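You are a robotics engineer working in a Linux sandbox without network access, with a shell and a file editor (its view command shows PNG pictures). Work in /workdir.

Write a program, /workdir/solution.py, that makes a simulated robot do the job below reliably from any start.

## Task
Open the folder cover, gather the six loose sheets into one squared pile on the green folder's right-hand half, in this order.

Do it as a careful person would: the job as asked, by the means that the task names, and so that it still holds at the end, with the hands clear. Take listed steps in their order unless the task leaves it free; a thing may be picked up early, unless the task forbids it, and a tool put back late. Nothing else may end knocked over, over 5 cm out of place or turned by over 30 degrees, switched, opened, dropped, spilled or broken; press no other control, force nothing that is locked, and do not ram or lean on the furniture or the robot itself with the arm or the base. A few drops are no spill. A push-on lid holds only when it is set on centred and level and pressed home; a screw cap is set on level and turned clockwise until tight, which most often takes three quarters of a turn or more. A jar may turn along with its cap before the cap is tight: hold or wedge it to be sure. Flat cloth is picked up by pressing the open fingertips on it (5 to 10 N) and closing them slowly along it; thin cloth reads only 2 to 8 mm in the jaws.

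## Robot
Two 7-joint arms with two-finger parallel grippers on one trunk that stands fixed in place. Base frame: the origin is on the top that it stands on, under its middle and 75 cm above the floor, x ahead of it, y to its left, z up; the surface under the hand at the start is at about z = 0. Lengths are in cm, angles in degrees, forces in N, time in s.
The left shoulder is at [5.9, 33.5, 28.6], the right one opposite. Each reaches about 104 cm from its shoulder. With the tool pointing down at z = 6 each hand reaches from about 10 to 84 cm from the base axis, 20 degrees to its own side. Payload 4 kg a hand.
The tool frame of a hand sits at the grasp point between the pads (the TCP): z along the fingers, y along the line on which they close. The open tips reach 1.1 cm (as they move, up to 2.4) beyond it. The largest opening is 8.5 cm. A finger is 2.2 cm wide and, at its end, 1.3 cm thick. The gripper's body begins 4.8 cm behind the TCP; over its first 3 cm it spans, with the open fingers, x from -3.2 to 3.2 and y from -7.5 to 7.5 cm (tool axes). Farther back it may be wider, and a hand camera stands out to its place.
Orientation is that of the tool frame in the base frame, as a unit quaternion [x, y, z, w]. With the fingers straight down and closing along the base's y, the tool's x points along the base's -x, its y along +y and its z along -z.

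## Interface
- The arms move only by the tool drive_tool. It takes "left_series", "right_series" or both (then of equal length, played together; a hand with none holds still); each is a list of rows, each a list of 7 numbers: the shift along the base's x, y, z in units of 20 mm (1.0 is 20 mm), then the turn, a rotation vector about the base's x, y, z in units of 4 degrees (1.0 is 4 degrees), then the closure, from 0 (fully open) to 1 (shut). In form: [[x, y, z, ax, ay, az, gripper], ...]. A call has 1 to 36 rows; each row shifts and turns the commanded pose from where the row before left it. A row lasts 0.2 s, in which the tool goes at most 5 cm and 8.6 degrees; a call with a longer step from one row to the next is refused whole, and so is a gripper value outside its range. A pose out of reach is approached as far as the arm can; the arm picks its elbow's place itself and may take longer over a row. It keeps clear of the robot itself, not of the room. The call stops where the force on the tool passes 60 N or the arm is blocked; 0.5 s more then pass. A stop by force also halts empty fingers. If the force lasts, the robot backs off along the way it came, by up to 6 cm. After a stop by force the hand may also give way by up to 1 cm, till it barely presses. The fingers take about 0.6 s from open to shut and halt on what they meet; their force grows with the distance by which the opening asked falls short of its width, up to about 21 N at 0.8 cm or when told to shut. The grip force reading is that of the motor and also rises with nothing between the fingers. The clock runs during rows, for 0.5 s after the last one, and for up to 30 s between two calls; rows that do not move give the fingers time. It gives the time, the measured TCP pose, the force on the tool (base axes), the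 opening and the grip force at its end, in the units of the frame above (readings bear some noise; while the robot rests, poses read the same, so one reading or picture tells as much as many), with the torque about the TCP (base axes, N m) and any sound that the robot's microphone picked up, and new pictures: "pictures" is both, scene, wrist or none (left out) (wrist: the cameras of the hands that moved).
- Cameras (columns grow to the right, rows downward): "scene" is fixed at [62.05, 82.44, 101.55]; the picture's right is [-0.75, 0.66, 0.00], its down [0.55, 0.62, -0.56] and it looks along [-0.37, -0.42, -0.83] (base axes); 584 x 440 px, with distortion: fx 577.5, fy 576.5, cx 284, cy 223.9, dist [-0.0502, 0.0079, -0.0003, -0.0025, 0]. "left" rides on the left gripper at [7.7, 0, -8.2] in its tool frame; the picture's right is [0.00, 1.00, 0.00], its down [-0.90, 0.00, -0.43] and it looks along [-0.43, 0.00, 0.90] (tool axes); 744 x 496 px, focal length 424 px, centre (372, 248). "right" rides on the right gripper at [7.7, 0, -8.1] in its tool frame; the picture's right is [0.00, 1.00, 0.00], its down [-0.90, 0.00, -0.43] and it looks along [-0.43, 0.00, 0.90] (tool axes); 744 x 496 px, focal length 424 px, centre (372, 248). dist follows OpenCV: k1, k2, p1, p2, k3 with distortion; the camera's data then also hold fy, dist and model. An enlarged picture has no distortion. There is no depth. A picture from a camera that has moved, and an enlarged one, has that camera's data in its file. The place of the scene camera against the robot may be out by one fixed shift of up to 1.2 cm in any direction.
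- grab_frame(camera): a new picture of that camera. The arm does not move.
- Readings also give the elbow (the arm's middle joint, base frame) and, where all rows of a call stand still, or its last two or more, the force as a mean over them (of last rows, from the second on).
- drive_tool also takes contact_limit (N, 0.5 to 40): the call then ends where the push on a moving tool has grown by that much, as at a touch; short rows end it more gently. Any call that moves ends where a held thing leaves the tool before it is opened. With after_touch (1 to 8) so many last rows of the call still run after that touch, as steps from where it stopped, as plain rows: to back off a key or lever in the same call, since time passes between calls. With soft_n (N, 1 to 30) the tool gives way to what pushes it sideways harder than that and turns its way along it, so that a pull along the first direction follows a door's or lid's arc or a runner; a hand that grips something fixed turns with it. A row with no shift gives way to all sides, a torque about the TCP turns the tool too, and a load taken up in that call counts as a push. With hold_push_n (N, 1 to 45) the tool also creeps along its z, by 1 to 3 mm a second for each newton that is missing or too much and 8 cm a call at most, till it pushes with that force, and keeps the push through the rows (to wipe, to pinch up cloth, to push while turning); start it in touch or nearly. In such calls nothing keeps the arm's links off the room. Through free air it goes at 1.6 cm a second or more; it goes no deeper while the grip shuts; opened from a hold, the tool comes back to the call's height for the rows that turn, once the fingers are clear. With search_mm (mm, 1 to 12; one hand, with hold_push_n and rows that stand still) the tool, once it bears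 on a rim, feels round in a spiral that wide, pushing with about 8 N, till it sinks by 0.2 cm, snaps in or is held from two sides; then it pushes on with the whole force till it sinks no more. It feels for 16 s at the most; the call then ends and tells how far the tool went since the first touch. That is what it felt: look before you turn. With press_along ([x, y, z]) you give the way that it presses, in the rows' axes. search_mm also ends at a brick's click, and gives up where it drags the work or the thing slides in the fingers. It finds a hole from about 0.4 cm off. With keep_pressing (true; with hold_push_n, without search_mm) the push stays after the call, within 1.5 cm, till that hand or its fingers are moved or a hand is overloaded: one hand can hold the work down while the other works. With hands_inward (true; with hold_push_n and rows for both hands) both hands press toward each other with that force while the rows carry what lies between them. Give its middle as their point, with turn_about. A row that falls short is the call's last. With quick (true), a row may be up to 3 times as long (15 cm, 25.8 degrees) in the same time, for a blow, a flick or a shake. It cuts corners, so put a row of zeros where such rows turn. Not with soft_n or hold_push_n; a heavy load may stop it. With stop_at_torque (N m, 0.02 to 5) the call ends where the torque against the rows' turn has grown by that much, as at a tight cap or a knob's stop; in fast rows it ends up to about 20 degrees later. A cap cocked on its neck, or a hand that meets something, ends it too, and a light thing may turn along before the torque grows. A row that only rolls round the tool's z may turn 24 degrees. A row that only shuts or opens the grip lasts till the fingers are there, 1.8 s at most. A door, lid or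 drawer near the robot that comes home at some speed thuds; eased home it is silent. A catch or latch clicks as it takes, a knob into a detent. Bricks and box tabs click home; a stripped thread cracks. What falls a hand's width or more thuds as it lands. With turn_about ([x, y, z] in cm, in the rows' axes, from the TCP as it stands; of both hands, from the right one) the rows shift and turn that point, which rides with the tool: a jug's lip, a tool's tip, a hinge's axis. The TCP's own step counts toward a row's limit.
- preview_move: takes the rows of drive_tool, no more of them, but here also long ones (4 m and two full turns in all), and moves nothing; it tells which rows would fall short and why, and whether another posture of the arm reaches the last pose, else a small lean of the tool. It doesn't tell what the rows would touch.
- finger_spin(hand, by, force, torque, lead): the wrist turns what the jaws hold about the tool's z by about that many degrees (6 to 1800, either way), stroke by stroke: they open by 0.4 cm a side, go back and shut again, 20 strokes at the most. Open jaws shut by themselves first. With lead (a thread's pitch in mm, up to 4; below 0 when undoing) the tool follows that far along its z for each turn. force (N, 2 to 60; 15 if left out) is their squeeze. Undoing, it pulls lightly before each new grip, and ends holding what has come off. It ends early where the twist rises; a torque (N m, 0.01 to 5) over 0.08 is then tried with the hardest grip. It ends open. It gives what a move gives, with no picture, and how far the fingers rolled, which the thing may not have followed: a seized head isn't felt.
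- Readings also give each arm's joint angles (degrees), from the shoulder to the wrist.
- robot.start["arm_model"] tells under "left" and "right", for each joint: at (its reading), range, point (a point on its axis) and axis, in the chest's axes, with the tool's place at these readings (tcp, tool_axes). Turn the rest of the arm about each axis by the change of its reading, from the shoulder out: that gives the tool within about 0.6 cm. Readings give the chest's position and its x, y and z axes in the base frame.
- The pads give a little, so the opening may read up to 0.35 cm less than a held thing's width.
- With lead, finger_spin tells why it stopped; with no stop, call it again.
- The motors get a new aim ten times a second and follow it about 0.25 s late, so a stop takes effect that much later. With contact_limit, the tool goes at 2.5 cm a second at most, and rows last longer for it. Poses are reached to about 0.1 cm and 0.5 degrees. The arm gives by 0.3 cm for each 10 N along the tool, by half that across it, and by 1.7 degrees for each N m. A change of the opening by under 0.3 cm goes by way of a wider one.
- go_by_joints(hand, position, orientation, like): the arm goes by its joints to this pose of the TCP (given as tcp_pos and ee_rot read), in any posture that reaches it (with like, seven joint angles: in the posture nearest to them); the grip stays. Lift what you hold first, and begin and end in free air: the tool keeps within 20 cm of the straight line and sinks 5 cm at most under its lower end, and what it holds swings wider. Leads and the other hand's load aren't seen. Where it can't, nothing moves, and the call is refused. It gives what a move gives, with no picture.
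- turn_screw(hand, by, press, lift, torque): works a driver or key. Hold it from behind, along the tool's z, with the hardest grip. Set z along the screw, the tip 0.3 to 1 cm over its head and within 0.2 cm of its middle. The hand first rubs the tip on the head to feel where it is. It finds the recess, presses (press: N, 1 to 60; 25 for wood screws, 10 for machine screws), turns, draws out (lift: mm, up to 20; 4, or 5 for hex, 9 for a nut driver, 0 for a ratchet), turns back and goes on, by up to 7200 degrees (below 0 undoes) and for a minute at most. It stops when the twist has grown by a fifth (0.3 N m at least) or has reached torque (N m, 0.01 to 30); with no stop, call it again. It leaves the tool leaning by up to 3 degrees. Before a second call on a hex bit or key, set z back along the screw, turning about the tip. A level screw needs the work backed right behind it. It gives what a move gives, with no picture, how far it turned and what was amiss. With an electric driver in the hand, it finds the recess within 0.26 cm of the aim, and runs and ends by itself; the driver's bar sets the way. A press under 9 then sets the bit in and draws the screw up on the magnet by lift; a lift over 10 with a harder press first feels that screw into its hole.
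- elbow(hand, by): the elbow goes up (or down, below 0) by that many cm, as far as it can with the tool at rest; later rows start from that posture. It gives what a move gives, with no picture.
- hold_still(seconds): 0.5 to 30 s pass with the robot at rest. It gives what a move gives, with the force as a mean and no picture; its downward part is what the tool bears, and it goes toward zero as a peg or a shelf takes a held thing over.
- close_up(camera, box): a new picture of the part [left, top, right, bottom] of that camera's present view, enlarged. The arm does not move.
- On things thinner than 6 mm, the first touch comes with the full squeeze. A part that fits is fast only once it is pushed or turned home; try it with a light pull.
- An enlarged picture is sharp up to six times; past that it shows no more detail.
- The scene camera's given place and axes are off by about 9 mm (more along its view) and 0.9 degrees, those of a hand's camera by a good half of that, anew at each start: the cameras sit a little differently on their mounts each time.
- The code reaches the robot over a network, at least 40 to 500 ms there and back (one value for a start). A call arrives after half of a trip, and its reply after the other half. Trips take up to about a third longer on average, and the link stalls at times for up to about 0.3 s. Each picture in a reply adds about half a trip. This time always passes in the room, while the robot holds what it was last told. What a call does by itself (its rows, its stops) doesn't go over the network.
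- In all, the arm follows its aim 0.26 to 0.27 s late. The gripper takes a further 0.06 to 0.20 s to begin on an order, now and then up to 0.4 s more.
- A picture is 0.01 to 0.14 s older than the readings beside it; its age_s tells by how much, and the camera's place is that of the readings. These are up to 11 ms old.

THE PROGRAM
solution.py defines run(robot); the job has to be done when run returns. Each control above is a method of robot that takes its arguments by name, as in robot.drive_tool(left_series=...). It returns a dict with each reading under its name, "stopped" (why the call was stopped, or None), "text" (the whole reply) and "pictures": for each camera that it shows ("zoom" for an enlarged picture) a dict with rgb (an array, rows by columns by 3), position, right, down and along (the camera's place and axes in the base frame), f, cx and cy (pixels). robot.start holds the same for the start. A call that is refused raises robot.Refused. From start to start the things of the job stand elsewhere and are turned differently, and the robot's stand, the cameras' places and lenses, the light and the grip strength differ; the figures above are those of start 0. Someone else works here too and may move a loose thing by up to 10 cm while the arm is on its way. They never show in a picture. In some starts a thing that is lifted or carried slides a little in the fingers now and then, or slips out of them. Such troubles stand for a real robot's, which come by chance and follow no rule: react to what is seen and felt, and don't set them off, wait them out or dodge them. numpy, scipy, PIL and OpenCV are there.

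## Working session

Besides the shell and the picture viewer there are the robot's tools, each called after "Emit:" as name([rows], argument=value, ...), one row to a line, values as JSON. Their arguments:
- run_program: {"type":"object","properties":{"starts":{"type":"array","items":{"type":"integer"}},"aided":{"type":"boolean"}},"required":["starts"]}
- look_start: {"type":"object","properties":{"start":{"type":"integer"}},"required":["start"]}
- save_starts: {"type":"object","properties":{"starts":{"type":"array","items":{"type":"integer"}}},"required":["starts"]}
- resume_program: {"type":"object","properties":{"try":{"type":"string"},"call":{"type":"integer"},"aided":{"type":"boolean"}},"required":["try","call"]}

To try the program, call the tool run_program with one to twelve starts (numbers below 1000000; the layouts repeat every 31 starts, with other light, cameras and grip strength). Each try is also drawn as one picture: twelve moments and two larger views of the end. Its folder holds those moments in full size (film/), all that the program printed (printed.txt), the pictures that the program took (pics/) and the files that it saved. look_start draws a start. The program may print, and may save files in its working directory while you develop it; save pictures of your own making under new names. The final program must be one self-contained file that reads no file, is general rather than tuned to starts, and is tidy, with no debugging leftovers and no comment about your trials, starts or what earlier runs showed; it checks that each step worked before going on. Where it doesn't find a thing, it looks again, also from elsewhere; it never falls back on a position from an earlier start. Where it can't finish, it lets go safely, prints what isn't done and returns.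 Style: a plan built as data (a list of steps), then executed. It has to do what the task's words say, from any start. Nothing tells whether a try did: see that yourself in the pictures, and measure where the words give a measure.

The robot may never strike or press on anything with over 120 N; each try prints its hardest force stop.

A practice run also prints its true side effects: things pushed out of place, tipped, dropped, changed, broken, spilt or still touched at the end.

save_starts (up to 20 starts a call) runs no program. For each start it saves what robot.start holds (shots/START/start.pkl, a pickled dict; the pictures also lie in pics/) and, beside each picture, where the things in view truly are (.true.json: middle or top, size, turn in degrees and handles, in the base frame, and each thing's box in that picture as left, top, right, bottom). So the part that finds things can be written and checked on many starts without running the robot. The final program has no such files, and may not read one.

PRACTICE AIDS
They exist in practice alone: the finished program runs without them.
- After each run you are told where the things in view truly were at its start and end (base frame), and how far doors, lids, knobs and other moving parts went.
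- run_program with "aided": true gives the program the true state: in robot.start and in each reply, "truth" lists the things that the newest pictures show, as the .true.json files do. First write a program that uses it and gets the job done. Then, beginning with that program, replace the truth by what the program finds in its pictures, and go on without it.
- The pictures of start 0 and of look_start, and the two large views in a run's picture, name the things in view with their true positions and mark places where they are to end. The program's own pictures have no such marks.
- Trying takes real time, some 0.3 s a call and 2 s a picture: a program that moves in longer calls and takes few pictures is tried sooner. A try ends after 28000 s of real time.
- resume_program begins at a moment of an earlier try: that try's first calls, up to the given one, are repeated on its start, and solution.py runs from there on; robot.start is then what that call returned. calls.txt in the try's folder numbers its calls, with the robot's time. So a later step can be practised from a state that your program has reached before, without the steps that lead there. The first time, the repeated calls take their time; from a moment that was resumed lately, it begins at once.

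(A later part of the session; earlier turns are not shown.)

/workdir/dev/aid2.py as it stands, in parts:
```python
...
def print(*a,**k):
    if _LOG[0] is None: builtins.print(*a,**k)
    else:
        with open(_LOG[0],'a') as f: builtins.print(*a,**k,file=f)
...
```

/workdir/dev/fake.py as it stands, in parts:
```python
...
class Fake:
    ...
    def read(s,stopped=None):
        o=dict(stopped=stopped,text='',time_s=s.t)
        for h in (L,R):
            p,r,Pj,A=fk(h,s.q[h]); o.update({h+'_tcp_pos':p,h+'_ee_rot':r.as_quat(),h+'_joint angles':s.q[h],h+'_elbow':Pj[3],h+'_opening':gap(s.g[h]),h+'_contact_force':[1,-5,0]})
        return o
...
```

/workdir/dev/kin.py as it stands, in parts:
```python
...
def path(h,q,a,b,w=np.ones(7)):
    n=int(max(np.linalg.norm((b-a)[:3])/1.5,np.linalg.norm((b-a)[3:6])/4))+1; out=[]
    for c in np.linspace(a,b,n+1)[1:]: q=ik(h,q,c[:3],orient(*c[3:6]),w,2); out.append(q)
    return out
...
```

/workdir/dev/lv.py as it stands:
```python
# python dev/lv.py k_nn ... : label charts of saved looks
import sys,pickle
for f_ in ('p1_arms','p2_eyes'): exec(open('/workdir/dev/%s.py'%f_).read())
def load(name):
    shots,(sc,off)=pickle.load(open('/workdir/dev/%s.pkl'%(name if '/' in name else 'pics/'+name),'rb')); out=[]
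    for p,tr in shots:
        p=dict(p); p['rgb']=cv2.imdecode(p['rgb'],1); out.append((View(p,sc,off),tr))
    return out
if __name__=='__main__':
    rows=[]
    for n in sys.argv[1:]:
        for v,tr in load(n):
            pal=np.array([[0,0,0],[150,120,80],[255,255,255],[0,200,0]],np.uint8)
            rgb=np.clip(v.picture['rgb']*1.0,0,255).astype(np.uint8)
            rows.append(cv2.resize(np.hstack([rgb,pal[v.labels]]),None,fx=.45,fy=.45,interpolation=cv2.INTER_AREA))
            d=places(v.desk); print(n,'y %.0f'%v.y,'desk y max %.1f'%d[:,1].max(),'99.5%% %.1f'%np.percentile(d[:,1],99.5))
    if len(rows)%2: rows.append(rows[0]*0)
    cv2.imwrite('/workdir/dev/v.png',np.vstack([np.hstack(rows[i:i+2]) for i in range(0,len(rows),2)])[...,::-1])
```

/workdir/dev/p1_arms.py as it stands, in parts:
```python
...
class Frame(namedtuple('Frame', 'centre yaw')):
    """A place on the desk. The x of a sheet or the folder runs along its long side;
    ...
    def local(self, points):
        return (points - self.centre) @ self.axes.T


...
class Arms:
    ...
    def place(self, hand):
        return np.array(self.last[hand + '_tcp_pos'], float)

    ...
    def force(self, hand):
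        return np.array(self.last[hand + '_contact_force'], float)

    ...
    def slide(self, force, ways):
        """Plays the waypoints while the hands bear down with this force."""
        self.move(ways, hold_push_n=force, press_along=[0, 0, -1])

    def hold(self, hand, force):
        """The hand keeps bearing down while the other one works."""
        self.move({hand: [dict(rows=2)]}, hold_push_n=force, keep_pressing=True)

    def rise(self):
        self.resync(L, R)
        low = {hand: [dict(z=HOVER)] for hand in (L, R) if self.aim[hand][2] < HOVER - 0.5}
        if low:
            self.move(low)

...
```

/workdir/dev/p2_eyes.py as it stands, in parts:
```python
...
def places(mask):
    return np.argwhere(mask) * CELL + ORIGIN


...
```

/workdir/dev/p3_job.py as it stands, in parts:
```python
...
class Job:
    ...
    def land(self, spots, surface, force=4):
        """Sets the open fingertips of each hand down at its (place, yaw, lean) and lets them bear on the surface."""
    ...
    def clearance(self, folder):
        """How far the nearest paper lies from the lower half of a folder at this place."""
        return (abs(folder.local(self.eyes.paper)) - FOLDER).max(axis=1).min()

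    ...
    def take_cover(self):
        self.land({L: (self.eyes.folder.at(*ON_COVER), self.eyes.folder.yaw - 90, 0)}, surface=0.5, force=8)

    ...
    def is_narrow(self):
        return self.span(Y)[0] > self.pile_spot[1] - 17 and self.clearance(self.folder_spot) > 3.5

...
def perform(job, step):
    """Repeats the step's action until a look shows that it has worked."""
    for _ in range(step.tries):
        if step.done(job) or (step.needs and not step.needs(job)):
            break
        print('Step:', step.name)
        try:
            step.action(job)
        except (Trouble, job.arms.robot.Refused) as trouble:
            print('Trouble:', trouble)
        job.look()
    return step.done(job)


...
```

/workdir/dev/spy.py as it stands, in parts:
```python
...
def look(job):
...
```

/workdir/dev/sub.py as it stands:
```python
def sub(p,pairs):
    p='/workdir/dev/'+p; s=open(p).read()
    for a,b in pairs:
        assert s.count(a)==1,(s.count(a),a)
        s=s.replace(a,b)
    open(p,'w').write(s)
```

```bash
cd /workdir && rm -f dev/counter; cat > solution.py <<'EOF'
for _f in ('p1_arms','p2_eyes','p3_job','aid2','spy'): exec(compile(open('/workdir/dev/%s.py'%_f).read(),_f,'exec'))
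def sheets(r,tag):
    r.sheets=[]; r.grab_frame(camera='scene')
    a=np.array(r.sheets); print(tag,' '.join('(%.1f %.1f %.1f)'%tuple(s[:3]) for s in a))
def _run(robot):
    j=Job(robot); a=j.arms; j.eyes.expected=dict(paper=22,green=35); j.eyes.open=True
    j.pile_spot=np.array([32,11.]); j.look()
    pile=j.eyes.pile
    j.take_cover(); a.hold(L,12)
    j.land({R:(pile.at(-2,-2.5),pile.yaw-90,0)},surface=.55); sheets(robot,'landed')
    for F,rows in ((4,12),(4,4),(6,12),(8,12),(3,12),(2,12),(1,12),(12,12)):
        for d in (5,-5):
            a.slide(F,{R:[dict(rows=3),dict(by=[0,d],rows=rows),{}]})
            sheets(robot,'F%d r%d d%+d f%s z%.2f'%(F,rows,d,a.force(R),a.place(R)[2]))
EOF
```

```text
(no output)
```

Emit:
resume_program(try="038_start313", call=231, aided=true)

```text
start 313: the program ran to its end; ended at 714 s after 48 calls; force stops 0; side effects: folder cover is still touched; sheet is still touched; picture: runs/041_start313/film.png
truly, at the start (base frame, cm): folder cover middle [29.8, 63.0, 0.4], turned to -0.3 degrees (shut 0.0, open 180.0); sheet of paper middle [47.8, 36.5, 0.0]; sheet of paper middle [51.6, 21.7, 0.0]; sheet of paper middle [52.9, 0.3, 0.0]; sheet of paper middle [53.2, 10.4, 0.1]; sheet of paper middle [43.0, 28.5, 0.1]; sheet of paper middle [42.9, 7.8, 0.1]; green folder middle [29.3, 63.3, 0.3], turned 155.0 degrees; right monitor screen middle [47.0, -19.8, 25.2], turned to 1.6 degrees (shut 0.0, open 12.0); left monitor power key middle [67.6, 47.7, 12.5], slid to -0.0 (shut 0.0, open 0.2); left monitor brighter key middle [67.4, 50.3, 12.5], slid to -0.0 (shut 0.0, open 0.2); left monitor dimmer key middle [67.3, 52.5, 12.5], slid to -0.0 (shut 0.0, open 0.2); left monitor screen middle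 [68.6, 70.4, 25.3], turned to 0.0 degrees (shut 0.0, open 12.0); right monitor dimmer key middle [29.7, -16.9, 11.8], slid to -0.0 (shut 0.0, open 0.2); right monitor brighter key middle [27.5, -16.8, 11.7], slid to -0.0 (shut 0.0, open 0.2)
truly, at the end (base frame, cm): folder cover middle [35.8, 51.2, 0.3], turned to 179.0 degrees (shut 0.0, open 180.0); sheet of paper middle [30.9, 22.8, 0.1]; sheet of paper middle [31.0, 22.7, 0.2]; sheet of paper middle [31.0, 22.9, 0.3]; green folder middle [36.1, 27.3, 0.3], turned -90.0 degrees; left mouse right button middle [69.0, 52.6, 2.2], slid to -0.0 (shut 0.0, open 0.1); left mouse left button middle [71.6, 51.0, 2.2], slid to -0.0 (shut 0.0, open 0.1); left computer mouse middle [71.8, 54.0, 1.6], turned -123.0 degrees; left mouse cord middle [73.7, 38.2, -3.6]; space key middle [75.1, 41.1, 4.1], slid to -0.0 (shut 0.0, open 0.3); alt key middle [75.1, 48.1, 4.1], slid to -0.0 (shut 0.0, open 0.3); fn key middle [75.1, 50.5, 4.1], slid to -0.0 (shut 0.0, open 0.3); ctrl key middle [75.1, 52.9, 4.1], slid to -0.0 (shut 0.0, open 0.3); right shift key middle [76.9, 28.3, 3.6], slid to -0.0 (shut 0.0, open 0.3); keyboard middle [78.5, 32.8, 2.3], turned -90.0 degrees; computer plug middle [76.5, 24.0, -1.2], turned -90.0 degrees
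truly, parts that move: folder cover turns from 0 (shut) to 180 (open) degrees: -0.3 at the start, -0.3 to -0.3 on the way, -0.3 at the end; right monitor screen turns from 0 (shut) to 12 (open) degrees: 1.6 at the start, 1.6 to 1.6 on the way, 1.6 at the end; left monitor power key slides from 0 (shut) to 2 (open) mm: -0 at the start, -0 to -0 on the way, -0 at the end; left monitor brighter key slides from 0 (shut) to 2 (open) mm: -0 at the start, -0 to -0 on the way, -0 at the end; left monitor dimmer key slides from 0 (shut) to 2 (open) mm: -0 at the start, -0 to -0 on the way, -0 at the end; left monitor screen turns from 0 (shut) to 12 (open) degrees: 0 at the start, 0 to 0 on the way, 0 at the end; right monitor dimmer key slides from 0 (shut) to 2 (open) mm: -0 at the start, -0 to -0 on the way, -0 at the end; right monitor brighter key slides from 0 (shut) to 2 (open) mm: -0 at the start, -0 to -0 on the way, -0 at the end
log 0
```

```bash
cd /workdir; cat dev/log0.txt
```

```text
start tcp None
  look 0 call 6 t626 F(36.0 27.4 a0.7 open) P(31.1 22.4 a1.0 o0.07) x16.2..46.1 y11.6..33.1 ov17.7 rel(-4.99 -4.60 a0.4)
      true F(36.0 27.3 a0.0 c179.0) P(30.8 22.4 a0.8) spread(0.10 0.10 a1.1) z0.4 n6 rel(-5.18 -4.87 a0.8) MON ([47.0, -19.8, 25.2], 1.6) None
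landed (30.7 22.4 1.4) (30.8 22.4 0.8) (30.8 22.4 0.8) (30.9 22.4 0.8) (30.9 22.5 0.4) (30.9 22.5 0.4)
F4 r12 d+5 f[-0.2 -1.7  4.9] z1.41 (30.7 27.5 1.5) (30.8 27.4 0.8) (30.8 27.4 0.8) (30.9 27.4 0.8) (30.9 27.5 0.4) (30.9 27.6 0.6)
F4 r12 d-5 f[-0.6  1.   3.9] z1.34 (30.8 22.6 1.5) (30.8 22.5 0.8) (30.9 22.5 0.9) (30.9 22.5 0.8) (30.9 22.6 0.4) (30.9 22.6 0.6)
F4 r4 d+5 f[ 0.8 -1.4  5.8] z1.30 (30.8 27.4 1.5) (30.8 27.3 0.7) (30.9 27.4 1.0) (30.9 27.4 0.7) (30.9 27.4 0.6) (30.9 27.5 0.4)
F4 r4 d-5 f[-0.4  1.   3.2] z1.34 (30.7 22.6 1.5) (30.8 22.5 0.8) (30.8 22.5 0.8) (30.9 22.5 0.8) (30.9 22.6 0.6) (30.9 22.6 0.4)
F6 r12 d+5 f[-1.1 -0.3  6.9] z1.29 (30.9 27.4 1.4) (30.9 27.4 0.8) (30.9 27.4 0.8) (30.9 27.4 0.8) (30.9 27.5 0.4) (30.9 27.5 0.4)
F6 r12 d-5 f[-0.6  1.7  5. ] z1.35 (30.8 22.6 1.5) (30.8 22.5 1.0) (30.9 22.5 1.0) (30.9 22.6 0.7) (30.9 22.6 0.5) (30.9 22.6 0.6)
F8 r12 d+5 f[ 0.2 -2.7  9. ] z1.35 (30.8 27.5 1.4) (30.9 27.4 0.8) (30.9 27.4 0.8) (30.9 27.4 0.8) (30.9 27.5 0.4) (30.9 27.6 0.6)
F8 r12 d-5 f[0.1 2.1 8.3] z1.35 (30.9 22.8 1.7) (30.9 22.6 1.0) (30.9 22.6 1.0) (30.9 22.7 0.9) (30.9 22.8 0.6) (30.9 22.8 0.6)
F3 r12 d+5 f[-0.4 -0.4  3.8] z1.46 (30.7 27.5 1.5) (30.8 27.5 1.0) (30.8 27.5 1.0) (30.9 27.5 0.8) (30.9 27.6 0.6) (30.9 27.6 0.5)
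F3 r12 d-5 f[-0.3  1.5  2.4] z1.33 (30.8 22.5 1.5) (30.8 22.4 0.8) (30.9 22.5 1.0) (30.9 22.4 0.8) (30.9 22.5 0.4) (30.9 22.5 0.5)
F2 r12 d+5 f[-0.5 -0.7  3.8] z1.35 (30.7 27.4 1.4) (30.8 27.4 0.8) (30.8 27.4 0.8) (30.8 27.4 0.8) (30.9 27.5 0.4) (30.9 27.5 0.4)
F2 r12 d-5 f[-0.2 -0.2  1.2] z1.46 (30.7 22.4 1.5) (30.7 22.3 0.8) (30.8 22.3 0.8) (30.8 22.3 0.8) (30.9 22.4 0.4) (30.9 22.4 0.4)
F1 r12 d+5 f[-0.1  0.8  1.3] z1.41 (30.7 27.3 1.4) (30.8 27.3 0.8) (30.8 27.3 0.8) (30.9 27.3 0.8) (30.9 27.4 0.4) (30.9 27.4 0.6)
F1 r12 d-5 f[0.1 0.  1.7] z1.41 (30.7 22.4 1.5) (30.8 22.3 0.8) (30.8 22.3 0.9) (30.8 22.4 0.6) (30.9 22.4 0.4) (30.9 22.5 0.4)
F12 r12 d+5 f[-0.9 -2.1 12.9] z1.31 (30.9 27.4 1.5) (31.0 27.4 0.6) (31.0 27.4 0.7) (31.1 27.4 0.6) (31.1 27.4 0.6) (31.1 27.5 0.4)
F12 r12 d-5 f[ 0.8  3.4 11.4] z1.29 (30.9 22.8 1.5) (30.9 22.7 0.8) (30.9 22.7 0.8) (31.0 22.7 0.8) (30.9 22.8 0.4) (30.9 22.9 0.6)
```

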